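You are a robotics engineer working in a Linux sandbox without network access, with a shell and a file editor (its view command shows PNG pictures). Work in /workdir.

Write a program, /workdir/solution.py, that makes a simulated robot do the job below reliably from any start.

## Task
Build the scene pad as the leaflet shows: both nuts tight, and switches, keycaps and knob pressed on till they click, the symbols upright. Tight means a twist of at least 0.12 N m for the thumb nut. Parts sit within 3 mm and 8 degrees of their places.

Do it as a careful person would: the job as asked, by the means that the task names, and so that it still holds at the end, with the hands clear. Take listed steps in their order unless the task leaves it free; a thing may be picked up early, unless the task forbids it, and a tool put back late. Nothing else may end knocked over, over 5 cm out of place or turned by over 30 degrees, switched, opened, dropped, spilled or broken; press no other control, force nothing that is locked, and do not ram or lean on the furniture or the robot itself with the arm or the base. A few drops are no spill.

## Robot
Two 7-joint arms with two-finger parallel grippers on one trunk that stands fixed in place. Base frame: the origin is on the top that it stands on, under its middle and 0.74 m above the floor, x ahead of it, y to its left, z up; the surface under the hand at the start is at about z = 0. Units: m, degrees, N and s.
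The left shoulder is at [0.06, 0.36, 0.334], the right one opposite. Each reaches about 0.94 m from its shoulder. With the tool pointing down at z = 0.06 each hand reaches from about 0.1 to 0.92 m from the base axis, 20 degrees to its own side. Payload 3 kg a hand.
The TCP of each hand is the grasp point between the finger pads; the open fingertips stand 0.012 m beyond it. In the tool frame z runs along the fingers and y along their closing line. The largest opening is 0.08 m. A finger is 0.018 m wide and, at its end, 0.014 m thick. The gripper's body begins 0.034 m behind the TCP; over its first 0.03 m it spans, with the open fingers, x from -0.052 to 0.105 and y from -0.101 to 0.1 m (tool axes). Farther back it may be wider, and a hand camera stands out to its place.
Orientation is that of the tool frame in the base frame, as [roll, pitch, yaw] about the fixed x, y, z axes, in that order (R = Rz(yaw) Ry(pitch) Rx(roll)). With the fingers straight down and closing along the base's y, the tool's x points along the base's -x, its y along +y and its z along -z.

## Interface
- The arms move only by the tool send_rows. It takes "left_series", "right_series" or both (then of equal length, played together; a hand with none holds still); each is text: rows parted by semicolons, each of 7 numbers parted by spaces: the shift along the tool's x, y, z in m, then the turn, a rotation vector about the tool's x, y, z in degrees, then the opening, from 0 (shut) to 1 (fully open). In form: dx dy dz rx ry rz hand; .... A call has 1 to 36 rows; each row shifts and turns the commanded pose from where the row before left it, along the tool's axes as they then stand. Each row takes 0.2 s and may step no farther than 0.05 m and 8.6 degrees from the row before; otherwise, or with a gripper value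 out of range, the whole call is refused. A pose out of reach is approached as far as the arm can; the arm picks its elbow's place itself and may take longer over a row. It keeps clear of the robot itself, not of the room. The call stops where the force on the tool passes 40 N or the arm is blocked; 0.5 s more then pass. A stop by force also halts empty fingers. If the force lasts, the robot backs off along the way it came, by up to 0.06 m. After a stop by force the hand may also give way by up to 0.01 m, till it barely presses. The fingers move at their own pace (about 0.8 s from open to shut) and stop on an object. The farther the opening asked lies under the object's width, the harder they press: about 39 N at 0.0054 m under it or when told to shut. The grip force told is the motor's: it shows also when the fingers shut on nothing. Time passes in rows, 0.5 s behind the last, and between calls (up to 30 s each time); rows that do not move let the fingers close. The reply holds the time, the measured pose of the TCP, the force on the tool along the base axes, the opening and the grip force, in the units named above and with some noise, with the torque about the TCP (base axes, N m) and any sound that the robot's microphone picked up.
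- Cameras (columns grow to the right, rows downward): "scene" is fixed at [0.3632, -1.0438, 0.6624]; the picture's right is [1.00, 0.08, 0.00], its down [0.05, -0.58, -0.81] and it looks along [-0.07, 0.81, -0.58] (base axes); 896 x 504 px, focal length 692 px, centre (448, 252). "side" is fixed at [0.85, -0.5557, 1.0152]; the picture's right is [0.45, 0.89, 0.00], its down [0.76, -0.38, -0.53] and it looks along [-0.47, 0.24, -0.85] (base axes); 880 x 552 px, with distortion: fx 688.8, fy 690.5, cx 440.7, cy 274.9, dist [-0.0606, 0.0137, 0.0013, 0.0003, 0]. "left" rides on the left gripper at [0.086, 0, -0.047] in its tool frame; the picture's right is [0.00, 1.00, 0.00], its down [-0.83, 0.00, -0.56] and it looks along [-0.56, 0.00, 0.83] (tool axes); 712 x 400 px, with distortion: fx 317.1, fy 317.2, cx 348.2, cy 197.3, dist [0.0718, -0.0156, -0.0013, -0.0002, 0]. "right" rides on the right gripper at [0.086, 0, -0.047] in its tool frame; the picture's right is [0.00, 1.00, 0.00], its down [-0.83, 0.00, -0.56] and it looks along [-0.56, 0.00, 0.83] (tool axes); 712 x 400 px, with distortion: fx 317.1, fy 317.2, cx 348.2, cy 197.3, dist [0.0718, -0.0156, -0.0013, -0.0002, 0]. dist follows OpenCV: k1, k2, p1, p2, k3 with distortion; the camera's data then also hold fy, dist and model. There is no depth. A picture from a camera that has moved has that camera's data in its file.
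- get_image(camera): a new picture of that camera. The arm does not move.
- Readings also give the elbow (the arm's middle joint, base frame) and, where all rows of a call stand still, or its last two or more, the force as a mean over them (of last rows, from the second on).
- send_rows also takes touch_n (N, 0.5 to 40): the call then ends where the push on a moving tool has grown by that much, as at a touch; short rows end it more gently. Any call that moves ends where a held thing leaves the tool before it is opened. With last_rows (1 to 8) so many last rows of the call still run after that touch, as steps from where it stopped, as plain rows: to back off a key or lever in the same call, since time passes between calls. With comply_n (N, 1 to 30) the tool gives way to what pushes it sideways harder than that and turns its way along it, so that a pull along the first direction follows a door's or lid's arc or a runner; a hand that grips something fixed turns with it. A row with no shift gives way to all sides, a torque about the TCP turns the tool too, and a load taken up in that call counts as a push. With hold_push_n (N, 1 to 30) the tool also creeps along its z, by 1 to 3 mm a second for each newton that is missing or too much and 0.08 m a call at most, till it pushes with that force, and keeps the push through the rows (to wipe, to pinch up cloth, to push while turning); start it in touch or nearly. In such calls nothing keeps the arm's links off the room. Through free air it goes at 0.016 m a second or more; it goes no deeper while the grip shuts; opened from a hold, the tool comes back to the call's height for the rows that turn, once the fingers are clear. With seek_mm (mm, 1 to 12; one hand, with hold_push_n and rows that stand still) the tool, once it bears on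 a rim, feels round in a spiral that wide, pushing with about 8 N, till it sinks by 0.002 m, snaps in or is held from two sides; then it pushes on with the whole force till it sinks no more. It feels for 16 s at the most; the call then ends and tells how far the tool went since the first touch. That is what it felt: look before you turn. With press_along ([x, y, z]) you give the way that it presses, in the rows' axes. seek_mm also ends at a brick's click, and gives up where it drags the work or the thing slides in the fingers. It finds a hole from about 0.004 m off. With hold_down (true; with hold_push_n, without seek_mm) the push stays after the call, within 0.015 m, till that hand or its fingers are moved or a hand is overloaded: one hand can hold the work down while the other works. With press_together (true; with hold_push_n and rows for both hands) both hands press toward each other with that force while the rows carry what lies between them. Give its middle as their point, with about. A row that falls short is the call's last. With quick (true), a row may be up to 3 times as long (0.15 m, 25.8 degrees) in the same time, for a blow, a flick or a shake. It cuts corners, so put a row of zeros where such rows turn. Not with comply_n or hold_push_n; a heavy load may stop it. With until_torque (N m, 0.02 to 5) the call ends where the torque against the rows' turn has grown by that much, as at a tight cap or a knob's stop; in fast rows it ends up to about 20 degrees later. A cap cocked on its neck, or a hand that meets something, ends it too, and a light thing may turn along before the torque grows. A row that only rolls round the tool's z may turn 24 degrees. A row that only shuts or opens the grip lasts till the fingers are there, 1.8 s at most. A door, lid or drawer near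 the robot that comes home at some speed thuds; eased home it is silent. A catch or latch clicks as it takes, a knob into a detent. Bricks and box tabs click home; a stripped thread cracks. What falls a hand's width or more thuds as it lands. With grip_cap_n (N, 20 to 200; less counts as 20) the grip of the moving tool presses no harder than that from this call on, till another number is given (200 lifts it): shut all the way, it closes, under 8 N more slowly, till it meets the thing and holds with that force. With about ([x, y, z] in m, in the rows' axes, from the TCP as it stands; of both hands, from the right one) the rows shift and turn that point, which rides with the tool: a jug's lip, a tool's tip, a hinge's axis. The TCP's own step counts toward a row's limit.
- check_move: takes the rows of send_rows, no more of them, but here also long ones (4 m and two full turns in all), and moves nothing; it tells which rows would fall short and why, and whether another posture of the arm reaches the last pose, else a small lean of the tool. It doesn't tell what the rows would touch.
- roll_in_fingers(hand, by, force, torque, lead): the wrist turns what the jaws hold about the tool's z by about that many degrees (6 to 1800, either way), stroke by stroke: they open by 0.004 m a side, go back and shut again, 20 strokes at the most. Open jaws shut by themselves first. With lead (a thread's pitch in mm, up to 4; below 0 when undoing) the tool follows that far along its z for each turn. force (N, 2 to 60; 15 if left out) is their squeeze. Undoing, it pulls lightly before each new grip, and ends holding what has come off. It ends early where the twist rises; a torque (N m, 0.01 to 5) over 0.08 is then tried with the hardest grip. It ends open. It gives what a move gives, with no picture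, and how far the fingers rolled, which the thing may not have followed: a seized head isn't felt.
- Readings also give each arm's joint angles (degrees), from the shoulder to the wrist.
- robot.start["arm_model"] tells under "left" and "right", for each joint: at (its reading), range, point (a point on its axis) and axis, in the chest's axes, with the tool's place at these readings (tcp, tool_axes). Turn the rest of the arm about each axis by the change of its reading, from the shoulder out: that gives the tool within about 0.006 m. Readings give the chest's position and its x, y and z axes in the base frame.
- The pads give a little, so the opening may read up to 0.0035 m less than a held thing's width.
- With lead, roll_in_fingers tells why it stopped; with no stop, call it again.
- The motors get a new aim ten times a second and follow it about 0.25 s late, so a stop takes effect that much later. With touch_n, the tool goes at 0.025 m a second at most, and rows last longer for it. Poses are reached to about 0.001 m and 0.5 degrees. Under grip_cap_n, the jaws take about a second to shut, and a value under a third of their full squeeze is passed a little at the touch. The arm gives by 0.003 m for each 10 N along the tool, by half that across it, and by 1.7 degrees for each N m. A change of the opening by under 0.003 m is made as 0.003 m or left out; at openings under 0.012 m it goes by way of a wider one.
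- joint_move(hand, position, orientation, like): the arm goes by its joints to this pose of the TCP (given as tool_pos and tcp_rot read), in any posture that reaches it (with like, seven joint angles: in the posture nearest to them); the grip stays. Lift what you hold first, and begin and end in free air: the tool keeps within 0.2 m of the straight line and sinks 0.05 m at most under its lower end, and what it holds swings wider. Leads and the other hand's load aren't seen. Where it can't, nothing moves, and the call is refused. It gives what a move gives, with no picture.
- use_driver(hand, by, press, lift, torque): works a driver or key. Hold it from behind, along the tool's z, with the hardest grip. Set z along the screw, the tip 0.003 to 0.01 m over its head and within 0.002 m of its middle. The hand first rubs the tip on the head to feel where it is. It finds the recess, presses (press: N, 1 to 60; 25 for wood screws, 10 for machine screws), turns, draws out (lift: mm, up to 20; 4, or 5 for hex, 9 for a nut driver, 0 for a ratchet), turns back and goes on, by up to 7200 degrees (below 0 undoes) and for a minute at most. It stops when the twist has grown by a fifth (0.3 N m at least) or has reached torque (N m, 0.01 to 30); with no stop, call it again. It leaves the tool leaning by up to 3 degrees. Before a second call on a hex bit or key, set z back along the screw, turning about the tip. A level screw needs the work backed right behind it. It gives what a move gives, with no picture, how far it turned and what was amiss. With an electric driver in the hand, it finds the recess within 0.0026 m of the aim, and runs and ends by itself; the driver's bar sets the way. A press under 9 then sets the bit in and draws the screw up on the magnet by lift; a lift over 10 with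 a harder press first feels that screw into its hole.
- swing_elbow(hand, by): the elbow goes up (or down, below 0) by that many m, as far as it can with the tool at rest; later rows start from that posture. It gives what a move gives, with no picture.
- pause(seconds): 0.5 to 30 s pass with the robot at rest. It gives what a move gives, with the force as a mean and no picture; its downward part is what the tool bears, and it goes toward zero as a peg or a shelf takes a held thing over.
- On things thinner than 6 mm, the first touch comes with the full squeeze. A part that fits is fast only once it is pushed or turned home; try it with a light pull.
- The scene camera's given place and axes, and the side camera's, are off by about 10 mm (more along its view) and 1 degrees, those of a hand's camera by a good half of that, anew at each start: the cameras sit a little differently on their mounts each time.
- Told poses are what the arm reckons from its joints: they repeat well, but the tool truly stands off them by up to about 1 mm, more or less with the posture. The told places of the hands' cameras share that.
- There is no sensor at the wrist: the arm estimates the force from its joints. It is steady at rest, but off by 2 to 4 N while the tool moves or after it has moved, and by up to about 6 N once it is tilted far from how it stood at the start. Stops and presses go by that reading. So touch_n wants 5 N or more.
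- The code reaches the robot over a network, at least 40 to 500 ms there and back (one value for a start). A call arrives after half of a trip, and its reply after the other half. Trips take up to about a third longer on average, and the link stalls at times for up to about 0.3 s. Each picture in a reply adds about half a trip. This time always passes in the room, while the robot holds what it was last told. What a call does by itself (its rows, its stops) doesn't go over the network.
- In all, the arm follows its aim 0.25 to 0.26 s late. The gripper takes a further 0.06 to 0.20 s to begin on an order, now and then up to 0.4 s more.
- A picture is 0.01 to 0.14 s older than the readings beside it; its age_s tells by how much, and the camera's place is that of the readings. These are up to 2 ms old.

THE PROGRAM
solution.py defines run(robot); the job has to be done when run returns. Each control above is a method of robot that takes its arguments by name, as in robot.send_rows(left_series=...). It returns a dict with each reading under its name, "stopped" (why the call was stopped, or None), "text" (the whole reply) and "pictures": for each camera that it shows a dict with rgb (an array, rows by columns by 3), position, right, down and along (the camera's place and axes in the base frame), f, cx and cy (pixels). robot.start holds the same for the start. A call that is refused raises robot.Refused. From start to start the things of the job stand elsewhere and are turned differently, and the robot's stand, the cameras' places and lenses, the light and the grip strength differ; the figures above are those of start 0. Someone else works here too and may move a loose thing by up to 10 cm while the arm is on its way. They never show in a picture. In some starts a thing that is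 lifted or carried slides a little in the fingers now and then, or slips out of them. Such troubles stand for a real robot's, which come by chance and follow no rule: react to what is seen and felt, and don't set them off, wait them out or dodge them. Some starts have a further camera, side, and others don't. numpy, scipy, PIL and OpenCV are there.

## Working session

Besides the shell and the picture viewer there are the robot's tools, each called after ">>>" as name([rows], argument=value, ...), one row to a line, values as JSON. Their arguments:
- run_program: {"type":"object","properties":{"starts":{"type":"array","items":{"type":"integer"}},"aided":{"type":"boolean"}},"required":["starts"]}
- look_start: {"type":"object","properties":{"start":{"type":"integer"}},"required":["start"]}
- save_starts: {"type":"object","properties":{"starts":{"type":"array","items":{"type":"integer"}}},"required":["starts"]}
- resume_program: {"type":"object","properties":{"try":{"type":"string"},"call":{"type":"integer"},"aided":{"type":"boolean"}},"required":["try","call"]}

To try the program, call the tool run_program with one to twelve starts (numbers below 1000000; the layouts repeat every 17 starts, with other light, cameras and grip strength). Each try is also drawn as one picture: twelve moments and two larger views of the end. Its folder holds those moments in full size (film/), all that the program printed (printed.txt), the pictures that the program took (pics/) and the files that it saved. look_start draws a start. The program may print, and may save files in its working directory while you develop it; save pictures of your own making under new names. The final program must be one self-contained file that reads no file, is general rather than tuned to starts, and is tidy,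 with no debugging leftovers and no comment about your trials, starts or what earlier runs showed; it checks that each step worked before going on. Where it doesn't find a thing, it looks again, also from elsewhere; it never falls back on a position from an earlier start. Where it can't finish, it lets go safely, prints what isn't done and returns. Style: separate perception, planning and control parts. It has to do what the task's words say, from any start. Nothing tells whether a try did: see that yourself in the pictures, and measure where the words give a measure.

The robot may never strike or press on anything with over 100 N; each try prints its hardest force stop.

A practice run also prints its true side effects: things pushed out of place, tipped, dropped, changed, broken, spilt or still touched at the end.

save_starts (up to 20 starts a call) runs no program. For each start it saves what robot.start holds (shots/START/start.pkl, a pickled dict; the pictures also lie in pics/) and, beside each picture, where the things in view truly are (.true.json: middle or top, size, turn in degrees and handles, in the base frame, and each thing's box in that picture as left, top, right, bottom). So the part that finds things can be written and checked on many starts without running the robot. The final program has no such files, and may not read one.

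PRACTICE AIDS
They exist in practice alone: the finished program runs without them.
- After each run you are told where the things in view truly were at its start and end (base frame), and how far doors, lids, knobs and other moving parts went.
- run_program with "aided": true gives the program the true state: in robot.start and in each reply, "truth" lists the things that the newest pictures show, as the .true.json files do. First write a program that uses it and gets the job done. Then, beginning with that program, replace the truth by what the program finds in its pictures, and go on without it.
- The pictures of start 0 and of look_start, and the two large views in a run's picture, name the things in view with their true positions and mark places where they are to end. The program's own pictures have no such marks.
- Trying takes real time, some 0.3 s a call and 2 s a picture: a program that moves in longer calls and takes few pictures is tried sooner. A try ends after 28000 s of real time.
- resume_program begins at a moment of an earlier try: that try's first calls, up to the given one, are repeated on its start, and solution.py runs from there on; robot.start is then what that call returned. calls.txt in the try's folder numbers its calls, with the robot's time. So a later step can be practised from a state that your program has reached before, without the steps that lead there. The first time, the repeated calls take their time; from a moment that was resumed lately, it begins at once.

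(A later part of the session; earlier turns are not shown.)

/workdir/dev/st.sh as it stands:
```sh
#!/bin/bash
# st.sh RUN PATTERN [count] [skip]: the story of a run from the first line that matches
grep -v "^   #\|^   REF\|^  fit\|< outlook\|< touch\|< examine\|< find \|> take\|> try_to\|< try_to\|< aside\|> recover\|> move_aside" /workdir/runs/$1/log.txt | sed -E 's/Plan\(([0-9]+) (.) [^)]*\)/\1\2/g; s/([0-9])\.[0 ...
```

```bash
cd /workdir; cat src/e_room.py src/f_grasp.py
```

```text
def ball_gaps(balls, others):
    """Smallest gap for each posture between its balls and the others, which stand still or move with it."""
    if others.ndim == 2:
        distances = cdist(balls[..., :3].reshape(-1, 3), others[:, :3]).reshape(*balls.shape[:2], -1)
    else:
        distances = norm(balls[:, :, None, :3] - others[:, None, :, :3], axis=-1)
    return (distances - balls[:, :, None, 3] - others[..., None, :, 3]).min((1, 2))


def fence_round(balls, normals, slack):
    """Planes with these outward normals that enclose the balls."""
    return np.c_[normals, (balls[:, :3] @ normals.T + balls[:, 3:]).max(0) + slack]


TRAVEL_FLOOR = 0.055
BERTH = 0.032                                               # the robot keeps its hands at least that far from itself
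ELBOW_ROOM = 0.17                                           # what any arm needs round its shoulder to turn
JOINT_WEIGHTS = np.array([1, 1.5, 1, 1, 0.7, 0.7, 0.2])


class Room:
    """Where the arms may go.

    At first they stay high and over the ground that the robot covers with its hands drawn in. Once the leaflet is
    found, they keep off it and in front of its back, where a wall may be.
    """

    def __init__(self, arms):
        self.arms, self.leaflet, self.clutter = arms, None, None
        self.at_start, self.fence = self._taken_up(), None

    def _taken_up(self):
        return np.r_[self.robot_balls(), [[*SHOULDER * (1, way, 1), ELBOW_ROOM] for way in (1, -1)]]

    def fence_in(self, slack):
        self.fence = fence_round(self._taken_up(), turn("z", np.arange(0, 360, 10.0))[:, :3, 0], slack)

    def robot_balls(self, without=None):
        """The mast and the arms. Once the room is furnished, the arm that doesn't work waits on its perch."""
        resting = without is not None and self.leaflet is not None
        return np.concatenate([MAST_BALLS] + [np.r_[arm.chain.foot, arm.chain.balls(PERCH if resting else arm.q)[0]]
                                              for arm in self.arms if arm is not without])

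    def in_the_way(self, arm, q):
        """The balls of the robot that can hide the table from this arm's camera."""
        return np.r_[self.robot_balls(without=arm), arm.chain.foot, arm.chain.balls(q)[0, :FIRST_BALL[6]]]

    def furnish(self, leaflet, backward):
        corners = leaflet_corners(leaflet)
        self.leaflet = ConvexHull(corners).equations
        self.fence = fence_round(self.at_start, backward[None], 0.0)
        self.fence[0, 3] = max(self.fence[0, 3], (corners @ backward).max() - 0.02)

    def clearance(self, arm, q, load=NO_LOAD, at_work=False):
        """For each posture, the smallest gap that is left beyond the margins; below zero it isn't safe.

        The arm travels high over the clutter and well away from the robot; at work it may come close to both.
        """
        balls = arm.chain.balls(q, load)
        middles, radii, heights = balls[..., :3], balls[..., 3], balls[..., 2] - balls[..., 3]
        _, shoulder, _, elbow, forearm, wrist, hand, held = FIRST_BALL
        other, berth = self.robot_balls(without=arm), BERTH + (0.0 if at_work else 0.009)
        gaps = [((self.fence[:, 3] - middles @ self.fence[:, :3].T).min(2) - radii).min(1),
                ball_gaps(balls[:, shoulder:], other[:len(MAST_BALLS)]) - (0.0 if at_work else 0.012),
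                ball_gaps(balls[:, shoulder:], other[len(MAST_BALLS):]) - berth,
                ball_gaps(balls[:, forearm:], arm.chain.foot) - berth,
                ball_gaps(balls[:, forearm + 2:], balls[:, :shoulder]) - berth,
                ball_gaps(balls[:, wrist:], balls[:, shoulder:elbow - 2]) - berth * 0.7,
                ball_gaps(balls[:, hand:], balls[:, elbow:wrist - 2]),
                heights[:, shoulder:hand].min(1) - TRAVEL_FLOOR]
        if self.leaflet is not None:
            gaps.append(((middles @ self.leaflet[:, :3].T + self.leaflet[:, 3]).max(2) - radii).min(1) - 0.015)
        if not at_work:
            gaps.append(heights[:, forearm:].min(1) - (LEAFLET_HEIGHT + 0.03 if self.leaflet is None else TRAVEL_FLOOR))
        elif self.clutter is not None:
            body = slice(hand, held - FINGER_BALLS)
            gaps.append(ball_gaps(balls[:, body], self.clutter) - 0.002)
        return np.min(gaps, 0)

    def awkwardness(self, arm, q, load=NO_LOAD, at_work=False):
        """A cost for each posture: infinite if it isn't safe, low with the elbow up, a straight wrist and room."""
        q = np.atleast_2d(q)
        clearance, slack = self.clearance(arm, q, load, at_work), arm.chain.slack(q)
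        cost = (0.3 * np.abs(q[:, 2]) + 0.4 * np.maximum(0, np.abs(q[:, 4]) - 45) + np.maximum(0, q[:, 3] - 160)
                + 3 * np.maximum(0, 8 - slack) + 2000 * np.maximum(0, 0.012 - clearance))
        barred = (cdist(q[:, :6], arm.barred[:, :6], "chebyshev") < 10).any(1)
        return np.where((clearance > 0) & (slack > 1.5) & ~barred, cost, np.inf)

    def posture(self, arm, hover, work=None, load=NO_LOAD):
        """The best posture to travel to at the hovering pose, from which the tool can go on to work; and its cost."""
        above, below = arm.chain.postures(hover), arm.chain.postures(hover if work is None else work)
        if not len(above) or not len(below):
            return None, np.inf
        costs = self.awkwardness(arm, above, load)
        if work is not None:
            leaps = cdist(above, below, "chebyshev")
            onward = self.awkwardness(arm, below, load, True) + np.where(leaps < 60, np.maximum(0, leaps - 25), np.inf)
            costs = np.maximum(costs, onward.min(1))
        costs += 0.04 * np.abs(above - arm.q).sum(1)
        return (above[costs.argmin()], costs.min()) if np.isfinite(costs.min()) else (None, np.inf)

    def hand_room(self, tool):
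        """The gap that any hand at this pose has to the mast and the arms' feet, beyond what it must keep."""
        hand = np.c_[apply(tool, HAND_BALLS[:, :3]), HAND_BALLS[:, 3]][None]
        return min(ball_gaps(hand, MAST_BALLS)[0], *(ball_gaps(hand, arm.chain.foot)[0] - BERTH for arm in self.arms))

    def straight_way(self, arm, goal, load):
        """Tool poses that lead gently along a straight line to the goal posture; None if the arm can't follow it."""
        tools = arm.chain.tool(np.linspace(arm.q, goal, 30))
        start, end = tools[[0, -1]]
        yaw = np.diff(np.unwrap([yaw_of(tool) for tool in tools], period=360)).sum()
        lean = [frame(rotation=pose[:3, :3]) for pose in (start, turn("z", -yaw) @ end)]
        count = int(max(norm(place_of(end) - place_of(start)) / 0.024, (abs(yaw) + norm(untwist(inv(lean[0]) @ lean[1]))) / 8))
        poses = [frame(place_of(start) + share * (place_of(end) - place_of(start))) @ turn("z", share * yaw) @ blend(*lean, share)
                 for share in np.linspace(0, 1, count + 2)]
        postures = [arm.q]
        for pose in poses[1:]:
            postures.append(arm.chain.follow(postures[-1], pose))
            if postures[-1] is None:
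                return None
        self.clutter = None
        if (self.clearance(arm, np.array(postures[1:]), load, True) > 0).all() and np.abs(postures[-1] - goal).max() < 70:
            return poses

    def routes(self, arm, goal, load, dice):
        """Yields lists of postures that lead to the goal along free, straight joint paths, shortest first."""
        start = arm.q
        needed = min(0.0, self.clearance(arm, start, load)[0] - 2 * MM)

        def clear(postures):
            return self.clearance(arm, postures, load) >= np.minimum(0, needed + np.abs(postures - start).max(1) * 0.5 * MM)

        def free(a, b):
            return clear(joint_line(a, b)[::6]).all() and clear(joint_line(a, b)).all()

        def toward(a, b):
            postures = joint_line(a, b)[:24]
            return postures[max(0, np.cumprod(clear(postures) & (arm.chain.slack(postures) > 1)).sum() - 1)]

        if free(start, goal):
            yield [goal]
        vias = start + dice.uniform(0, 1, (500, 1)) * (goal - start)
        vias += dice.normal(size=vias.shape) * dice.uniform(5, 40, (500, 1))
        vias = vias[(arm.chain.slack(vias) > 4) & (self.clearance(arm, vias, load) > 5 * MM)]
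        for via in sorted(vias, key=lambda via: length(start, via, goal))[:100]:
            if free(start, via) and free(via, goal):
                yield [via, goal]
        ways = filter(None, (grown_way(goal, start, toward, dice) for _ in range(4)))
        for way in sorted((taut(taut(way, free)[::-1], free) for way in ways), key=lambda way: length(*way)):
            yield way[1:]


def joint_line(start, end):
    return np.linspace(start, end, int(np.abs(end - start).max() / 2.5) + 2)


def length(*way):
    return sum(norm((b - a) * JOINT_WEIGHTS) for a, b in zip(way, way[1:]))


def grown_way(start, goal, toward, dice):
    """Grows a tree of free joint paths from either end till the two meet. Gives the postures along them, or None."""
    trees = [[start]], [[goal]]
    for attempt in range(1000):
        grown, other = trees[attempt % 2], trees[1 - attempt % 2]
        target = grown[dice.integers(len(grown))][-1] + dice.normal(size=7) * 40
        for tree in (grown, other, other, other):
            path = tree[norm(([path[-1] for path in tree] - target) * JOINT_WEIGHTS, axis=1).argmin()]
            reached = toward(path[-1], target)
            if np.array_equal(reached, path[-1]):
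                break
            tree.append(path + [reached])
            if tree is grown:
                target = reached
            elif np.array_equal(reached, target):
                return trees[0][-1] + trees[1][-1][-2::-1]


def taut(way, free):
    """The way with its corners cut."""
    way, rest = way[:1], np.concatenate([np.linspace(a, b, 5)[1:] for a, b in zip(way, way[1:])])
    while len(rest):
        rest = rest[next((k for k in range(len(rest) - 1, 0, -1) if free(way[-1], rest[k])), 0):]
        way, rest = way + [rest[0]], rest[1:]
    return way


def legs(chain, start, end):
    """Splits a straight joint path till the tool keeps near the straight line, and not far under it, on each leg."""
    places = chain.tool(np.linspace(start, end, 9))[:, :3, 3]
    astray = norm(places - np.linspace(places[0], places[-1], 9), axis=1).max()
    if astray < 0.14 and places[:, 2].min() > places[[0, -1], 2].min() - 0.035:
        return [end]
    middle = (start + end) / 2
    return legs(chain, start, middle) + legs(chain, middle, end)


# ------------------------------------------------------------------------------------------------------
# Where to look from, and how to take and set down a part
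# ------------------------------------------------------------------------------------------------------

MOUNT = frame((0.086, 0, -0.047), Rotation.from_euler("xyz", (-34.2, 0, 90), degrees=True).as_matrix())
TIPS_TO_TOOL = DOWN @ shift(z=-FINGERTIP)
EASY = 90                                                   # a plan that costs less needs no alternative
ROLL = shift(z=8 * MM) @ turn("y", 83) @ shift(z=-8 * MM)   # as far as the hand can lean between taking and laying down
HOVER = 0.085                                               # height of the TCP over a place of work
ANY_WAY = {5: 10, 18: 5, 34.2: 2, 48: 7}                    # leans of a camera from the vertical, with their costs
FROM_ABOVE = {5: 0, 18: 26, 34.2: 60}


def finger_corners(gap):
    """Corners of the two fingers in the tool frame."""
    profile = ((0, FINGERTIP), (0.0145, FINGERTIP), (0.028, -0.03), (0, -0.035))
    return [np.array([(x, way * (gap / 2 + y), z) for x in (-0.0095, 0.0095) for y, z in profile]) for way in (1, -1)]


def looking(point, yaw, lean, distance):
    """The tool pose from which the camera sees the point in its middle, leaning from the vertical toward the yaw."""
    camera = level(*point, yaw) @ DOWN @ turn("y", 34.2 - lean) @ frame(rotation=MOUNT[:3, :3]) @ shift(z=-distance)
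    return camera @ inv(MOUNT)


def hovering(kind, tool):
    """The pose, back along the fingers, at which the hand travels to and from a place of work."""
    height = HOVER + 0.01 * (kind is BOARD or kind is PLATE) + 0.08 * max(0.0, -tool[2, 0])
    return backed(tool, height - tool[2, 3])


def tips_of(tool):
    return apply(tool, (0, 0, FINGERTIP))


def lowest_point(tool):
    """Height of the fingertips, or of the hand's body if that is lower."""
    balls = np.r_[HAND_BALLS[:-FINGER_BALLS], [(x, 0, FINGERTIP, 0) for x in (-0.009, 0.009)]]
    return (apply(tool, balls[:, :3])[:, 2] - balls[:, 3]).min()


def opening_for(kind):
    return min(FULL_OPENING, kind.width + 0.012)


def load_of(kind, held):
    """Balls for a part that has this pose in the tool frame; small parts vanish between the fingers."""
    if kind.name not in SHEET_COLOURS:
        return NO_LOAD
    places = [(x, y, 0) for x in np.linspace(-0.07, 0.07, 8) for y in (-0.019, 0.019)]
    return np.c_[apply(held, places), np.full(len(places), 0.014)]


def fingers_clear(tool, opening, clutter):
    """Whether the open fingers can come straight down to this pose."""
    tips = tool @ shift(z=FINGERTIP)
    x, y, z = apply(inv(level(*place_of(tips), yaw_of(tips))), clutter[:, :3]).T
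    lean = 0.016 * tool[2, 0] / tool[2, 2]
    along = np.maximum(np.abs(x - lean / 2) - 0.009 - abs(lean) / 2, 0)
    gaps = np.hypot(along, np.maximum(np.abs(y) - opening / 2 - 0.016, 0))
    return bool(((gaps > clutter[:, 3]) | (z + clutter[:, 3] < lowest_point(tool) - tips[2, 3] - 0.3 * MM)
                 | (z - clutter[:, 3] > 0.03)).all())


# Ways to get at a part in a corner, with their risks: how the hand leans, how far the fingers reach past the
# part's middle (mm), and how askew they close on a square part.
TILTS = {0: 0, -12: 4, 15: 4, -22: 9, 30: 8, -33: 16, 43: 14, 50: 20, 55: 30, 58: 45}
BITES = {9: 0, 5: 3, 2: 9, -0.5: 20, -2.5: 35, -4: 55}
SKEWS = {0: 0, -11: 8, 11: 8, -22: 22, 22: 22}


def leaning_grips(kind):
    """Pairs of a risk and a grip, the surest first."""
    if kind.name in SHEET_COLOURS:
        ways = [(0, np.eye(4)), (10, turn("z", 90))] if kind is BOARD else [(abs(x) / 4, shift(x * MM)) for x in (0, 22, -22, 44, 66)]
        grips = [(risk + more, raised(grip, 0.009 * abs(np.sin(np.radians(tilt)))) @ way @ turn("y", tilt) @ TIPS_TO_TOOL)
                 for tilt, risk in TILTS.items() for grip in kind.grips for more, way in ways]
        return sorted(grips, key=lambda pair: pair[0])
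    grips, round_part = [], kind.turns == 12
    for tilt, bite, skew in itertools.product(TILTS, BITES, (0, 15) if round_part else SKEWS):
        tool = turn("y", tilt) @ TIPS_TO_TOOL
        tool = raised(tool, 0.7 * MM - lowest_point(tool))
        angle = np.radians(abs(tilt)) + 1e-6
        ahead = min(0.009 * np.cos(angle), (kind.waist - tips_of(tool)[2]) / np.tan(angle))
        short = ahead - bite * MM
        risk = TILTS[tilt] + BITES[bite] + (0 if round_part else SKEWS[skew])
        if (bite > 0 or not round_part) and short + 0.009 * np.cos(angle) > -2 * MM:
            grips += [(risk, turn("z", yaw_of(grip) + skew) @ shift(np.copysign(1, tilt) * short) @ tool) for grip in kind.grips]
    return sorted(grips, key=lambda pair: pair[0])


ROLLING_GRIPS = [(0, shift(MM, 0, 0.7 * MM - lowest_point(tool)) @ tool)
                 for tool in (turn("y", -33) @ TIPS_TO_TOOL, turn("z", 180) @ turn("y", 50) @ TIPS_TO_TOOL)]

# How to move a part: the arm, the tool's pose on the part, and the part's pose at its goal.
Plan = namedtuple("Plan", "cost arm grip goal")


class Planner:
    def __init__(self, room, bench, dice):
        self.room, self.bench, self.dice = room, bench, dice
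        self.failed = []                                    # arms, with the poses at which they couldn't take a part

    def outlook(self, arms, point, distance, leans):
        """The arm and posture that see the point most easily, from farther off if need be; or None."""
        self.room.clutter = self.bench.clutter()
        options = []
        for farther, (rank, arm) in itertools.product((0, 0.04, 0.08, 0.14), enumerate(arms)):
            for yaw, lean in itertools.product(range(0, 360, 45), leans):
                q, cost = self.room.posture(arm, looking(point, yaw, lean, distance + farther))
                if q is not None and self._sees(arm, q, point):
                    options.append((cost + 25 * rank + leans[lean] + 600 * farther, arm, q))
            if options and min(option[0] for option in options) < 30 + 1000 * farther + 25 * rank:
                break
        return min(options, key=lambda option: option[0])[1:] if options else None

    def _sees(self, arm, q, point):
        line = np.linspace(place_of(arm.chain.tool(q) @ MOUNT), point, 20)
        on_leaflet = ((line @ self.room.leaflet[:, :3].T + self.room.leaflet[:, 3]).max(1) < 0.01).any()
        return not on_leaflet and ball_gaps(np.c_[line, np.zeros(20)][None], self.room.in_the_way(arm, q))[0] > 0.012

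    def calibration_postures(self, arm):
        """Over the base: one posture with the hand rolled all round, and two off to the sides."""
        self.room.clutter = None

        def over(x, height):
            options = [self.room.posture(arm, self.bench.pad @ level(x, 0, height, yaw) @ DOWN) for yaw in range(0, 360, 45)]
            return min(options, key=lambda option: option[1])[0]

        middle = over(0, 0.13)
        rolled = [] if middle is None else [np.r_[middle[:6], roll] for roll in (85, 0, -85, -170)]
        postures = rolled + [q for q in (over(-0.06, 0.19), over(0.06, 0.19)) if q is not None]
        return [q for q in postures if self.room.clearance(arm, q)[0] > 0]

    def easiest(self, arm, tools):
        return min(tools, key=lambda tool: self._reach(arm, None, tool))

    def _reach(self, arm, kind, tool, load=NO_LOAD):
        return self.room.posture(arm, hovering(kind, tool), tool, load)[1]

    def _hopeless(self, arm, tool):
        """Whether the arm has failed at a pose much like this one, and with no less room."""
        return any(other is arm and apart(pose, tool) < 0.025 and norm(untwist(inv(pose) @ tool)[3:]) < 13
                   and self.room.hand_room(tool) < self.room.hand_room(pose) + 1.5 * MM for other, pose in self.failed)

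    def _takes(self, arms, kind, part, grips):
        """Plans, as yet without a goal, for the first few of the grips (with their risks) that can be made."""
        self.room.clutter = self.bench.clutter(but=part)
        obstacles = np.concatenate([self.room.clutter, MAST_BALLS] + [arm.chain.foot for arm in arms])
        plans = []
        for risk, grip in grips:
            tool = part @ grip
            if len(plans) >= 24 or lowest_point(tool) < -6 * MM:
                continue
            if self.room.hand_room(tool) > 0 and fingers_clear(tool, opening_for(kind), obstacles):
                tried = [Plan(self._reach(arm, kind, tool) + 12 * rank + risk, arm, grip, None)
                         for rank, arm in enumerate(arms) if not self._hopeless(arm, tool)]
                plans += [plan for plan in tried if np.isfinite(plan.cost)]
        return sorted(plans, key=lambda plan: plan.cost)

    def _deliveries(self, kind, takes, goals, fits, weight=1):
        known, plans = {}, []
        for take, goal in itertools.product(takes, goals):
            tool = goal @ take.grip
            key = (take.arm.side, *np.round(tool[:3].ravel(), 3))
            if key not in known:
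                known[key] = self._reach(take.arm, kind, tool, load_of(kind, inv(take.grip))) if fits(tool) else np.inf
            plans.append(take._replace(cost=take.cost + weight * known[key], goal=goal))
        return sorted((plan for plan in plans if np.isfinite(plan.cost)), key=lambda plan: plan.cost)

    def to_seat(self, arms, part, seat):
        """Plans that take the part straight to its seat, with the goal in the pad's frame."""
        kind, pad = seat.kind, self.bench.pad
        takes = self._takes(arms, kind, part, [(0, grip @ TIPS_TO_TOOL) for grip in kind.grips])
        self.room.clutter = None
        goals = [pad @ seat.pose @ turn("z", 360 * k / kind.turns) for k in range(kind.turns)]
        between_rows = kind.name not in ("board", "plate", "nut")
        plans = self._deliveries(kind, takes, goals, lambda tool: not between_rows or abs(tool[:3, 1] @ pad[:3, 1]) > 0.99, 2)
        return [plan._replace(goal=inv(pad) @ plan.goal) for plan in plans]

    def at_seat(self, arms, seat):
        """The arm and the tool pose with which the fingertips come down most easily on the top of a part in its seat."""
        self.room.clutter = None
        tools = [self.bench.pad @ raised(seat.pose, seat.kind.size[2]) @ turn("z", yaw) @ TIPS_TO_TOOL for yaw in (0, 180)]
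        return min(itertools.product(arms, tools), key=lambda pair: self._reach(pair[0], None, pair[1]))

    def off_pad(self, arms, stray):
        """Plans to take, from above, the thing that fills these points of the pad; each with the fingers' opening.

        The fingers are to get as low as the parts round it allow, with some room to both sides of it.
        """
        swept = patch(90, 20)[:, [1, 0, 2]]
        swept = swept[np.abs(swept[:, 1]) > 5 * MM]
        options = []
        for yaw, margin, offset in itertools.product(range(0, 180, 15), (14, 9, 4), (0, -4, 4)):
            low, high = np.percentile(apply(turn("z", -yaw), stray)[:, :2], (2, 98), axis=0)
            width = np.clip(high[1] - low[1], 0.016, 0.028)
            tips, opening = turn("z", yaw) @ shift(*(low + high) / 2 + (offset * MM, 0)), width + margin * MM
            flare = 3 * np.maximum(np.abs(swept[:, 1]) - opening / 2 - 0.015, 0)
            floor = (self.bench.relief(apply(tips, swept)) - flare).max()
            options.append(((2 * floor + width) / MM - 0.5 * margin + abs(offset), raised(tips, floor + MM), opening))
        self.room.clutter = None
        plans = []
        for (cost, tips, opening), arm, yaw in itertools.product(sorted(options, key=lambda option: option[0])[:12], arms, (0, 180)):
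            grip = tips @ turn("z", yaw) @ TIPS_TO_TOOL
            plans.append((Plan(cost + 0.1 * self._reach(arm, None, self.bench.pad @ grip), arm, grip, None), opening))
        return sorted((pair for pair in plans if np.isfinite(pair[0].cost)), key=lambda pair: pair[0].cost)

    def free_spots(self, kind, but=None):
        """Poses for the part on bare table near the pad, where both arms reach it easily; the best first."""
        pad, sheet = self.bench.pad, kind.name in SHEET_COLOURS
        places = apply(pad, ground((0, 0), 0.3, 0.02).reshape(-1, 3) * [1, 0.7, 1]) * [1, 1, 0]
        spots = np.array([level(*place, yaw_of(pad) + yaw) for place in places for yaw in range(0, 180 if sheet else 1, 30)])

        def room(balls):
            local = (balls[:, :2] - spots[:, None, :2, 3]) @ spots[:, :2, :2]
            return (norm(np.maximum(np.abs(local) - kind.size[:2] / 2, 0), axis=2) - balls[:, 3]).min(1, initial=1.0)

        leaflet = np.array(beads(*leaflet_corners(self.bench.leaflet)[[0, 3]], 0.04, 20))
        free = room(np.r_[self.bench.clutter(but), leaflet]) - 4 * MM
        known = room(np.c_[self.bench.unseen, np.full(len(self.bench.unseen), 0.02)]) > 0
        places = spots[:, :3, 3]
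        reaches = cdist(places[:, :2], [SHOULDER[:2], SHOULDER[:2] * (1, -1)])
        strain = np.abs(reaches - np.clip(reaches, 0.36, 0.66)).sum(1) + np.maximum(0, 0.25 - norm(places, axis=1))
        merit = 4 * np.minimum(free, 0.035) - strain - 0.15 * norm(places - place_of(pad), axis=1) + 0.1 * known
        usable = (free > 6 * MM) & (apply(inv(self.bench.leaflet), places)[:, 1] < 0)
        chosen = []
        for spot in spots[usable][np.argsort(-merit[usable])]:
            if len(chosen) < 24 and all(apart(spot, other) > 0.03 or yaw_of(spot) != yaw_of(other) for other in chosen):
                chosen.append(spot)
        return chosen

    def _leads_on(self, kind, part):
        """Whether a sheet can go from there straight to its seat, or a fallen part can be rolled there."""
        if kind.name in SHEET_COLOURS:
            return bool(self.to_seat(self.room.arms, part, SEATS[kind is PLATE]))
        to_roll = kind.edges and not kind.marks and tilt_of(part) < 45
        return not to_roll or bool(self._takes(self.room.arms, kind, raised(part, -2 * MM), ROLLING_GRIPS))

    def aside(self, kind, takes, part=None, lie=np.eye(4)):
        """Plans that bring a part, taken in one of these ways, to a free spot and leave it lying so."""
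        clutter, makeshift = self.bench.clutter(but=part), []
        for spot in self.free_spots(kind, part) if takes else []:
            self.room.clutter = clutter
            goals = [spot @ turn("z", yaw) @ lie for yaw in range(0, 360, 180 if kind.name in SHEET_COLOURS else 90)]
            plans = self._deliveries(kind, takes, goals, lambda tool: fingers_clear(tool, opening_for(kind), clutter))
            fit = [goal for goal in goals if any(plan.goal is goal for plan in plans) and self._leads_on(kind, goal)]
            if fit:
                return [plan for plan in plans if any(plan.goal is goal for goal in fit)]
            makeshift = makeshift or plans
        return makeshift

    def rolls(self, arms, kind, part):
        """Plans that lay a fallen part on its next side, rolling it toward its x or any way that looks the same."""
        for spin in turn("z", self.dice.permutation(kind.turns) * 360 / kind.turns):
            plans = self.aside(kind, self._takes(arms, kind, part @ spin, ROLLING_GRIPS), part, ROLL)
            if plans:
                return [plan._replace(grip=spin @ plan.grip, goal=plan.goal @ inv(spin)) for plan in plans]
        return []

    def drag(self, arms, kind, part):
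        """The arm, the pose with its shut fingers on a sheet that lies against the pad, and the pose to draw it to."""
        outward = np.sign(part[:3, 1] @ (place_of(part) - place_of(self.bench.pad)))
        tips, way = apply(part, (0, 0.014 * outward, kind.size[2])), 0.035 * outward * unit(part[:3, 1] * (1, 1, 0))
        self.room.clutter = None
        tools = [level(*tips, yaw_of(part) + yaw) @ TIPS_TO_TOOL for yaw in (90, -90, 0, 180)]
        arm, tool = min(itertools.product(arms, tools), key=lambda pair: self._reach(pair[0], kind, pair[1]))
        return arm, tool, frame(way) @ tool

    def out_of_corner(self, arms, kind, part):
        """Plans that move a part which is hard to get at to a free spot, with the hand leaning if need be."""
        takes = self._takes(arms, kind, part, leaning_grips(kind))
        return next(filter(None, (self.aside(kind, takes[k:k + 4], part) for k in range(0, len(takes), 4))), [])
```

```bash
cd /workdir; for r in runs/052_*; do echo "== $r $(grep '^   #' $r/log.txt | grep -v 'picture\|check' | tail -1 | awk '{print $2}')"; cat $r/printed.txt | head -12 | cut -c1-140; done
```

```text
== runs/052_start102 2036.5
The scene pad is built.
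== runs/052_start104 1929.8
Setback: the right nut didn't go in.
Setback: the right nut didn't go in.
Setback: the right nut didn't go in.
Setback: the right nut didn't go in.
Setback: the right nut didn't go in.
Setback: one part takes too long.
Giving up: one part takes too long.
Not done: right nut, record switch, play switch, pause switch, stop switch, plus switch, minus switch, record cap, play cap, pause cap, stop
== runs/052_start105 1914.2
Setback: the nut slipped out of the fingers.
Setback: the left arm found no way.
The scene pad is built.
== runs/052_start106 2419.9
The scene pad is built.
== runs/052_start108 2303.9
Trying another way, as the left hand can't get at the switch this way.
Trying another way, as the left hand can't get at the plus this way.
The scene pad is built.
== runs/052_start110 2036.0
Trying another way, as the fingers met something at the board.
The scene pad is built.
== runs/052_start111 2397.3
Setback: the left nut doesn't get tight.
Trying another way, as the left hand can't get at the switch this way.
Trying another way, as the left hand can't get at the switch this way.
Trying another way, as the left hand can't get at the switch this way.
Setback: the plus slipped out of the fingers.
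Setback: the minus couldn't be taken.
The scene pad is built.
== runs/052_start112 1835.4
Setback: the right nut doesn't get tight.
Trying another way, as the left hand can't get at the switch this way.
Trying another way, as the right hand can't get at the switch this way.
Setback: the pause isn't where it was.
The scene pad is built.
== runs/052_start115 1850.1
The scene pad is built.
== runs/052_start116 2361.8
Setback: the plate slipped out of the fingers.
Setback: the switch isn't where it was.
Setback: the play slipped out of the fingers.
Setback: the play slipped out of the fingers.
Trying another way, as the left hand can't get at the stop this way.
Setback: the place of the stop is out of reach.
The scene pad is built.
== runs/052_start117 1823.6
The scene pad is built.
== runs/052_start118 2306.4
Setback: a part lies out of reach.
Setback: the plate doesn't lie flat.
Setback: the nut isn't where it was.
The scene pad is built.
```

```bash
cd /workdir; bash dev/st.sh 052_start111 "mount (minus cap" 75
```

```text
> mount (minus cap) 
> portray_pad () 
> find (minus) 
> examine (minus, [252 -394 0 | 0]) 
  d minus 186 [251 -399 -0 | 71] 0.95/64
< to_seat ()
< out_of_corner (71r, 80l, 92l ..11)
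> set_down ([328 -1 0 | 88]) 
> find (minus) 
> examine (minus, [328 -1 0 | 0]) 
  d minus 191 [328 -0 -0 | 87] 0.90/72
< to_seat ()
< out_of_corner (5r, 8r, 8r ..10)
> set_down ([328 -1 0 | 88]) 
> find (minus) 
> examine (minus, [328 -1 0 | 0]) 
  d minus 196 [327 -1 -0 | 88] 0.69/74
< to_seat ()
< out_of_corner (1r, 4r, 8r ..9)
> set_down ([328 -1 0 | 88]) 
> find (minus) 
> examine (minus, [327 -0 0 | 0]) 
  d minus 201 [327 -0 -0 | 88] 0.69/74
< to_seat ()
< out_of_corner (1r, 4r, 8r ..9)
> set_down ([328 -1 0 | 88]) 
> find (minus) 
> examine (minus, [328 -0 0 | 0]) 
  d minus 206 [328 -0 -0 | 89] 0.96/74
< to_seat ()
< out_of_corner (1r, 5r, 9r ..9)
> set_down ([328 -1 0 | 88]) 
> find (minus) 
> examine (minus, [327 0 0 | 0]) 
  d minus 211 [327 -0 -0 | 89] 0.67/74
< to_seat ()
< out_of_corner (1r, 5r, 9r ..9)
> set_down ([328 -1 0 | 88]) 
> find (minus) 
> examine (minus, [328 -1 0 | 0]) 
  d minus 216 [327 -1 -0 | 89] 0.70/74
< to_seat ()
< out_of_corner (2r, 5r, 9r ..9)
> set_down ([328 -1 0 | 88]) 
> find (minus) 
> examine (minus, [327 -0 0 | 0]) 
  d minus 221 [327 -1 -0 | 89] 0.84/74
< to_seat ()
< out_of_corner (2r, 5r, 9r ..9)
> set_down ([328 -1 0 | 88]) 
> find (minus) 
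> examine (minus, [327 -0 0 | 0]) 
  d minus 226 [328 -1 -0 | 89] 0.96/74
< to_seat ()
< out_of_corner (2r, 5r, 9r ..9)
> set_down ([328 -1 0 | 88]) 
> find (minus) 
> examine (minus, [328 -0 0 | 0]) 
  d minus 231 [328 -0 -0 | 88] 0.70/74
< to_seat ()
< out_of_corner (2r, 5r, 9r ..9)
> set_down ([328 -1 0 | 88]) 
> find (minus) 
> examine (minus, [328 -1 0 | 0]) 
  d minus 236 [327 -1 -0 | 89] 0.68/74
< to_seat ()
< out_of_corner (1r, 5r, 8r ..9)
> set_down ([328 -1 0 | 88]) 
> find (minus) 
> examine (minus, [327 -1 0 | 0]) 
  d minus 241 [327 -1 -0 | 89] 0.70/74
< to_seat ()
< out_of_corner (1r, 5r, 8r ..9)
> set_down ([328 -1 0 | 88]) 
> find (minus) 
```

```bash
cd /workdir; bash dev/st.sh 052_start116 "mount (stop cap" 40; echo ======; bash dev/st.sh 052_start118 "mount (board" 70
```

```text
> mount (stop cap) 
> portray_pad () 
> find (stop) 
> examine (stop, [115 -249 0 | 0]) 
  d stop 224 [114 -254 0 | 83] 1.00/76
< to_seat ()
< out_of_corner (132l)
! SETBACK in take the left hand can't get at the stop this way
> find (stop) 
> examine (stop, [115 -249 0 | 0]) 
  d stop 226 [114 -255 0 | 83] 1.00/76
< to_seat ()
< out_of_corner (155l)
> set_down ([392 79 0 | 83]) 
! SETBACK in set_down the place of the stop is out of reach
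> put_aside () 
> set_down ([336 -34 0 | 83]) 
> mount (stop cap) 
> clear_pad (stop cap) 
> find_stray () 
  STRAY 223 231 402 points at [-113.9   41.1    6. ] +- [6.2 6.7 0. ]
< find_stray 402 points at [-113.9   41.1    6. ] +- [6.2 6.7 0. ]
> pluck (stop, 402 points at [-113.9   41.1    6. ] +- [6.2 6.7 0. ], 0) 
< off_pad ((16l, 0.0365), (17r, 0.0365), (17l, 0.0365) ..48)
> put_aside () 
> set_down ([375 -180 0 | -6]) 
> find_stray () 
  STRAY 223 233 None
< clear_pad False
> find (stop) 
> examine (stop, [375 -180 0 | 0]) 
  d stop 234 [374 -180 0 | 82] 1.00/76
< to_seat (11l, 28l, 29l ..16)
> insert (stop cap, [-42 -17 27 | -90]) 
  ENTERED stop cap left 240 over 1 table -0 seat-held in tool [ 1 -0  0] pad z 0.72
> fasten (stop cap) 
< press None
> mount (plus cap) 
> portray_pad () 
> find (plus) 
======
> mount (board) 
> find (board) 
> examine (board, [341 -53 8 | 90]) 
  d board 15 [349 -50 -0 | 3 -0 -90] 0.92/130
< to_seat ()
< out_of_corner ()
> make_room ([349 -50 -0 | 3 -0 -90]) 
! SETBACK in make_room a part lies out of reach
> mount (board) 
> find (board) 
> examine (board, [348 -57 8 | 90]) 
  d board 16 [348 -50 0 | 3 -0 -90] 0.92/130
< to_seat ()
< to_seat (44l, 46l, 181r ..4)
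< to_seat (43l, 47l, 177r ..4)
< out_of_corner (23r, 26r, 31r ..8)
> set_down ([398 49 0 | -29]) 
> find (board) 
> examine (board, [398 50 0 | -29]) 
  d board 21 [397 49 0 | 2 0 -29] 0.90/130
< to_seat (56l, 57l, 170r ..4)
> insert (board, [0 0 14 | -0]) 
  ENTERED board left 27 over 1 table -0 seat-held in tool [-0  0.1   1.  ] pad z 0.26
> fasten (board) 
< press None
> mount (plate) 
> find (plate) 
> examine (plate, [220 -25 8 | 72]) 
  d plate 28 [228 -21 11 | -108] 0.99/166
< to_seat (16l, 47l, 195r ..4)
> insert (plate, [0 -0 15 | 0]) 
  ENTERED plate left 34 over 3 table -0 seat-held in tool [-0 -0  2] pad z 0.24
> fasten (plate) 
< press None
! SETBACK in fasten the plate doesn't lie flat
> put_aside () 
< to_seat (4l, 34l, 202r ..4)
< to_seat (17l, 21l, 190r ..4)
> set_down ([372 -131 0 | -90]) 
> mount (plate) 
> find (plate) 
> examine (plate, [373 -131 0 | -90]) 
  d plate 36 [372 -130 4 | 3 0 -90] 0.90/154
< to_seat (9l, 33l, 205r ..4)
> insert (plate, [0 0 15 | 0]) 
  ENTERED plate left 42 over 0 table -0 seat-held in tool [-0  0  0] pad z 0.31
> fasten (plate) 
< press None
> mount (left nut) 
> portray_pad () 
> find (nut) 
> examine (nut, [96 -217 0 | 0]) 
  d nut 44 [92 -217 0 | 0] 0.94/36
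< to_seat ()
< out_of_corner (17l, 20l, 20l ..16)
! SETBACK in take the nut isn't where it was
> mount (left nut) 
> clear_pad (left nut) 
> find_stray () 
  STRAY 43 47 None
< clear_pad False
> find (nut) 
> examine (nut, [167 -158 0 | 0]) 
  d nut 48 [163 -156 -0 | 0] 0.83/36
< to_seat (5l, 7l, 7l ..288)
> insert (left nut, [-70 12 20 | 120]) 
  ENTERED left nut left 54 over 4 table 0 seat-held in tool [0 0 3] pad z 0.96
> fasten (left nut) 
> screw_tight (left nut) 
< screw (450.0000, )
```

```bash
cd /workdir; L=runs/052_start111/log.txt; n=$(grep -n "> mount (minus cap" $L | head -1 | cut -d: -f1); sed -n "$((n-12)),$((n+12))p" $L | cut -c1-220; echo ...; n=$(grep -n "> mount (minus cap" $L | tail -1 | cut -d: -f1); sed -n "$((n-6)),$((n+45))p" $L | cut -c1-220
```

```text
  fit recognise symbol_edges plus [184] [211.61 17.80 28.96 | -0.15 -0.07 178.63] 1.00/17 moved [-0.01 -0.05 0.03 | 0.01 0.01 -0.01]
  fit track_pad built_edges  [184] [228.56 0.67 1.28 | 0.10 0.31 -91.26] 0.87/85 moved [-0.19 0.09 0.12 | 0.10 0.31 0.06]
  ENTERED plus cap left 184 over 1.49 table 0.37 seat-held in tool [ 1.09 -0.23  0.51] pad z 1.28
> fasten (plus cap) 
   #934 1663.4 l 3 rows  [212.9, 17.7, 42.0] [-180.0, -0.1, 88.8] q [77, 14, -8, 158, 14, 8, -35]  F [-1.1, 0.2, 4.4] Mz 0.03 gap 16.7 
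   #935 1664.6 l 3 rows  [212.9, 17.6, 41.8] [-180.0, -0.1, 88.8] q [77, 15, -8, 158, 14, 8, -35]  F [-2.1, 2.1, 12.7] Mz 0.06 gap 16.7 
   #936 1665.8 l 3 rows  [213.0, 17.4, 41.9] [179.9, 0.0, 88.7] q [77, 15, -7, 158, 14, 7, -36]  F [-1.9, 0.3, 12.4] Mz -0.01 gap 16.7 
   #937 1667.0 l 3 rows  [213.0, 17.4, 41.8] [-180.0, 0.0, 88.7] q [77, 15, -7, 158, 14, 7, -36]  F [-2.3, 1.3, 15.7] Mz -0.01 gap 16.7 
   #938 1668.2 l 3 rows  [212.6, 17.4, 40.8] [-180.0, 0.0, 88.7] q [76, 15, -7, 158, 14, 7, -36]  F [-3.0, 1.0, 17.1] Mz -0.01 gap 16.7 heard: snap
   #939 1669.5 l 3 rows  [212.6, 17.4, 40.8] [-180.0, -0.1, 88.8] q [77, 15, -7, 158, 14, 7, -35]  F [0.1, -0.9, 0.4] Mz -0.04 gap 16.7 
< press None 0.0s
   #940 1670.5 l 1 rows {'grip_cap_n': 40} [212.4, 17.5, 40.8] [-180.0, -0.1, 88.8] q [77, 15, -7, 158, 14, 7, -35]  F [-1.0, -0.2, 0.3] Mz -0.07 gap 23.9 
> mount (minus cap) 
> portray_pad () 
< outlook (left, [ 60.343   7.646   0.068 129.528   7.857  71.306  11.   ]) 0.1s
   #941 1672.0 l 4 rows  [212.4, 17.5, 84.6] [-180.0, -0.1, 88.8] q [81, 5, -14, 160, 4, 15, -28]  F [-0.6, 0.6, -1.8] Mz -0.29 gap 23.9 
   #942 1674.3 l joint  [249.9, -21.2, 188.1] [180.0, -29.3, 134.9] q [64, 8, -3, 129, 8, 72, 10]  dq [3, 0, -3, 0, 0, 0, 0] F [-1.6, -0.3, -0.4] Mz -0.16 gap 23.9 
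   #943 picture 185
  fit track_pad built_edges  [185] [230.07 1.08 1.07 | 0.12 0.35 -91.44] 0.95/197 moved [-0.64 1.59 -0.09 | 0.12 0.35 -0.12]
> find (minus) 
> examine (minus, [252.49 -394.11 0.00 | 0.00 0.00 0.00]) 
< outlook (left, [72.308 52.697 -3.795 79.756 44.995 43.587 83.   ]) 0.1s
   #944 1677.1 l joint  [279.6, -366.8, 76.0] [179.8, -29.2, -134.9] q [71, 53, -2, 80, 44, 43, 84]  dq [-1, 0, 1, 0, -1, 0, 0] F [-0.7, -0.4, -0.2] Mz -0.03 gap 23.9 
   #945 picture 186
  discover minus 186 [251.95 -399.54 -0.40 | -0.01 0.00 71.08] 0.95/64 from [251.83 -399.96 0.00 | 0.00 0.00 0.00]
...
   #1326 2179.0 r 6 rows {'touch_n': 5} [326.1, -1.7, 13.5] [179.9, 0.0, 179.0] q [51, 25, 2, 145, -5, 10, 58]  F [-1.2, -1.5, -0.6] Mz 0.19 gap 16.7 stopped in row 3 (right hand): the force on the tool changed by as muc
< touch True 0.0s
   #1327 2180.3 r 1 rows {'grip_cap_n': 40} [326.1, -1.7, 13.4] [179.9, 0.0, 179.0] q [51, 26, 2, 145, -5, 10, 58]  F [-1.2, -1.5, -0.8] Mz 0.19 gap 30.0 
   #1328 2182.1 r 6 rows  [325.8, -2.7, 84.3] [179.9, 0.1, 179.0] q [49, 13, 4, 148, -3, 20, 56]  F [2.1, -2.4, 0.1] Mz -0.11 gap 30.0 
! SETBACK in mount the minus couldn't be taken
> recover () 
> mount (minus cap) 
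> clear_pad (minus cap) 
> find_stray () 
   #1329 2184.4 r joint  [385.6, 20.4, 414.4] [-173.5, -9.0, -158.6] q [44, -4, 6, 109, -1, 86, 28]  dq [-4, 0, 4, 0, 0, 0, 0] F [1.2, -1.4, -1.4] Mz -0.16 gap 30.0 
   #1330 2186.8 r joint  [206.3, -203.4, 744.7] [-179.8, -21.7, -133.2] q [47, -20, 0, 70, 0, 152, 0]  dq [0, 0, 0, 0, 0, 0, 0] F [0.2, -0.3, -0.9] Mz -0.29 gap 30.0 
   #1331 2189.5 l joint  [250.2, -20.7, 187.4] [179.9, -29.3, 134.7] q [58, 8, 2, 130, 7, 71, 11]  dq [-1, 0, 1, 0, 0, 0, 0] F [-0.8, -0.4, 0.9] Mz -0.16 gap 23.9 
   #1332 picture 266
  fit track_pad built_edges  [266] [229.85 1.00 0.63 | 0.14 0.32 -91.44] 0.94/197 moved [0.09 -0.22 -0.44 | 0.14 0.32 0.01]
  STRAY 185 266 None
< clear_pad False 0.2s
> find (minus) 
> examine (minus, [328.30 -0.97 0.00 | 0.00 0.00 0.00]) 
< outlook (left, [ 57.006  12.478  -3.193 147.488   2.01   20.065   7.   ]) 0.1s
   #1333 2192.7 l joint  [326.0, 1.3, 85.1] [-179.9, -0.1, 135.1] q [55, 13, -1, 147, 1, 20, 8]  dq [-2, 0, 2, 0, -1, 0, 1] F [-0.5, -0.8, 1.6] Mz -0.16 gap 23.9 
   #1334 picture 267
  discover minus 267 [326.89 -2.41 -0.82 | -0.00 0.00 88.53] 0.96/72 from [324.40 0.91 0.00 | 0.00 0.00 0.00]
< examine (minus, [326.89 -2.41 -0.82 | -0.00 0.00 88.53]) 0.3s
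< find (minus, [326.89 -2.41 -0.82 | -0.00 0.00 88.53]) 0.3s
< to_seat () 0.1s
< aside (Plan(5 l [0.00 0.00 13.10 | 180.00 0.00 90.00]), Plan(8 l [-0.00 -4.00 13.10 | 180.00 0.00 90.00]), Plan(9 l [-0.00 -0.00 13.10 | -180.00 0.00 -90.00]) ..14) 0.1s
< out_of_corner (Plan(5 l [0.00 0.00 13.10 | 180.00 0.00 90.00]), Plan(8 l [-0.00 -4.00 13.10 | 180.00 0.00 90.00]), Plan(9 l [-0.00 -0.00 13.10 | -180.00 0.00 -90.00]) ..14) 0.4s
> move_aside (minus, [326.89 -2.41 -0.82 | -0.00 0.00 88.53], (Plan(5 l [0.00 0.00 13.10 | 180.00 0.00 90.00]), Plan(8 l [-0.00 -4.00 13.10 | 180.00 0.00 90.00]), Plan(9 l [-0.00 -0.00 13.10 | -180.00 0.00 -90.00]) ..14)
> try_to_take (minus, [326.89 -2.41 -0.82 | -0.00 0.00 88.53], Plan(5 l [0.00 0.00 13.10 | 180.00 0.00 90.00])) 
> take (minus, [326.89 -2.41 -0.82 | -0.00 0.00 88.53], Plan(5 l [0.00 0.00 13.10 | 180.00 0.00 90.00])) 
   #1335 2195.2 l joint  [327.0, -2.2, 85.2] [-179.9, -0.1, 178.8] q [56, 13, -2, 147, 2, 20, 51]  dq [0, 0, 0, 0, 0, 0, 0] F [1.0, 0.3, 0.3] Mz -0.05 gap 23.9 
   #1336 2196.2 l 1 rows {'grip_cap_n': 40} [327.0, -2.1, 85.1] [-179.9, -0.1, 178.7] q [56, 13, -2, 147, 2, 20, 51]  F [0.9, 0.3, 0.5] Mz -0.04 gap 30.0 
   #1337 picture 268
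  fit <genexpr> cap_edges minus [268] [327.64 -1.46 -0.60 | -0.00 0.00 89.25] 0.97/74 moved [-0.03 -0.75 -0.60 | -0.00 0.00 0.72]
  fit <genexpr> cap_edges minus [268] [327.63 -1.46 -0.58 | -0.00 -0.00 89.38] 0.97/74 moved [-0.14 -0.73 -0.58 | -0.00 -0.00 -7.16]
  fit <genexpr> cap_edges minus [268] [327.68 -1.45 -0.64 | -0.00 0.00 89.17] 0.97/74 moved [0.09 -0.78 -0.64 | -0.00 0.00 8.63]
  fit locate symbol_edges minus [268] [327.49 -1.48 -0.49 | -0.00 0.00 89.20] 0.94/16 moved [-0.02 0.16 0.10 | -0.00 0.00 -0.05]
   #1338 check every row is in reach
   #1339 2197.9 l 4 rows  [328.0, -2.2, 30.5] [180.0, -0.1, 179.2] q [55, 23, -1, 145, 3, 13, 51]  F [-0.7, -1.1, 1.0] Mz 0.06 gap 30.0 
   #1340 picture 269
  fit <genexpr> cap_edges minus [269] [326.69 -1.32 0.82 | 0.01 -0.03 89.60] 0.88/72 moved [0.12 0.96 0.82 | 0.01 -0.03 0.35]
  fit <genexpr> cap_edges minus [269] [327.02 -1.23 0.61 | -0.00 0.03 87.70] 0.81/72 moved [0.13 0.65 0.61 | -0.00 0.03 6.45]
  fit <genexpr> cap_edges minus [269] [326.69 -1.33 0.81 | 0.01 -0.03 89.70] 0.88/72 moved [0.25 0.93 0.81 | 0.01 -0.03 -7.55]
  fit locate symbol_edges minus [269] [326.27 -1.26 1.10 | 0.00 -0.03 88.95] 1.00/16 moved [0.06 0.41 0.28 | -0.00 -0.00 -0.65]
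   #1341 2199.1 l 2 rows  [326.8, -2.0, 32.1] [180.0, -0.1, 179.7] q [56, 22, -1, 145, 3, 13, 51]  F [-0.4, -0.7, -0.1] Mz -0.10 gap 30.0 
   #1342 2200.7 l 5 rows  [327.1, -2.2, 29.6] [180.0, -0.1, 179.7] q [55, 23, -1, 145, 3, 13, 51]  F [-0.2, -0.6, 0.3] Mz -0.08 gap 30.0 
   #1343 2205.0 l 19 rows {'touch_n': 5} [327.4, -2.3, 12.6] [180.0, -0.1, 179.7] q [55, 26, -1, 144, 3, 10, 51]  F [-1.8, -1.0, 2.0] Mz 0.10 gap 30.0 stopped in row 18 (left hand): the force on the tool changed by as mu
   #1344 2206.2 l 4 rows {'touch_n': 5} [327.3, -2.2, 12.6] [180.0, -0.1, 179.7] q [55, 26, -1, 144, 3, 10, 51]  F [-1.6, -1.1, 2.1] Mz 0.12 gap 30.0 stopped in row 3 (left hand): the force on the tool changed by as much
< touch True 0.0s
   #1345 2207.2 l 2 rows  [327.3, -2.2, 13.2] [180.0, -0.1, 179.7] q [55, 26, -1, 144, 3, 11, 51]  F [-1.4, -0.7, 1.0] Mz 0.05 gap 30.0 
   #1346 2208.2 l 1 rows {'grip_cap_n': 40} [327.4, -2.2, 13.2] [180.0, -0.1, 179.7] q [55, 26, -1, 144, 3, 11, 51]  F [-1.5, -0.7, 1.0] Mz 0.06 gap 16.7 
   #1347 2209.6 l 4 rows  [327.4, -2.1, 25.0] [180.0, -0.1, 179.7] q [55, 24, -1, 144, 3, 12, 51]  F [-0.4, -0.9, -1.1] Mz 0.05 gap 16.7 
```

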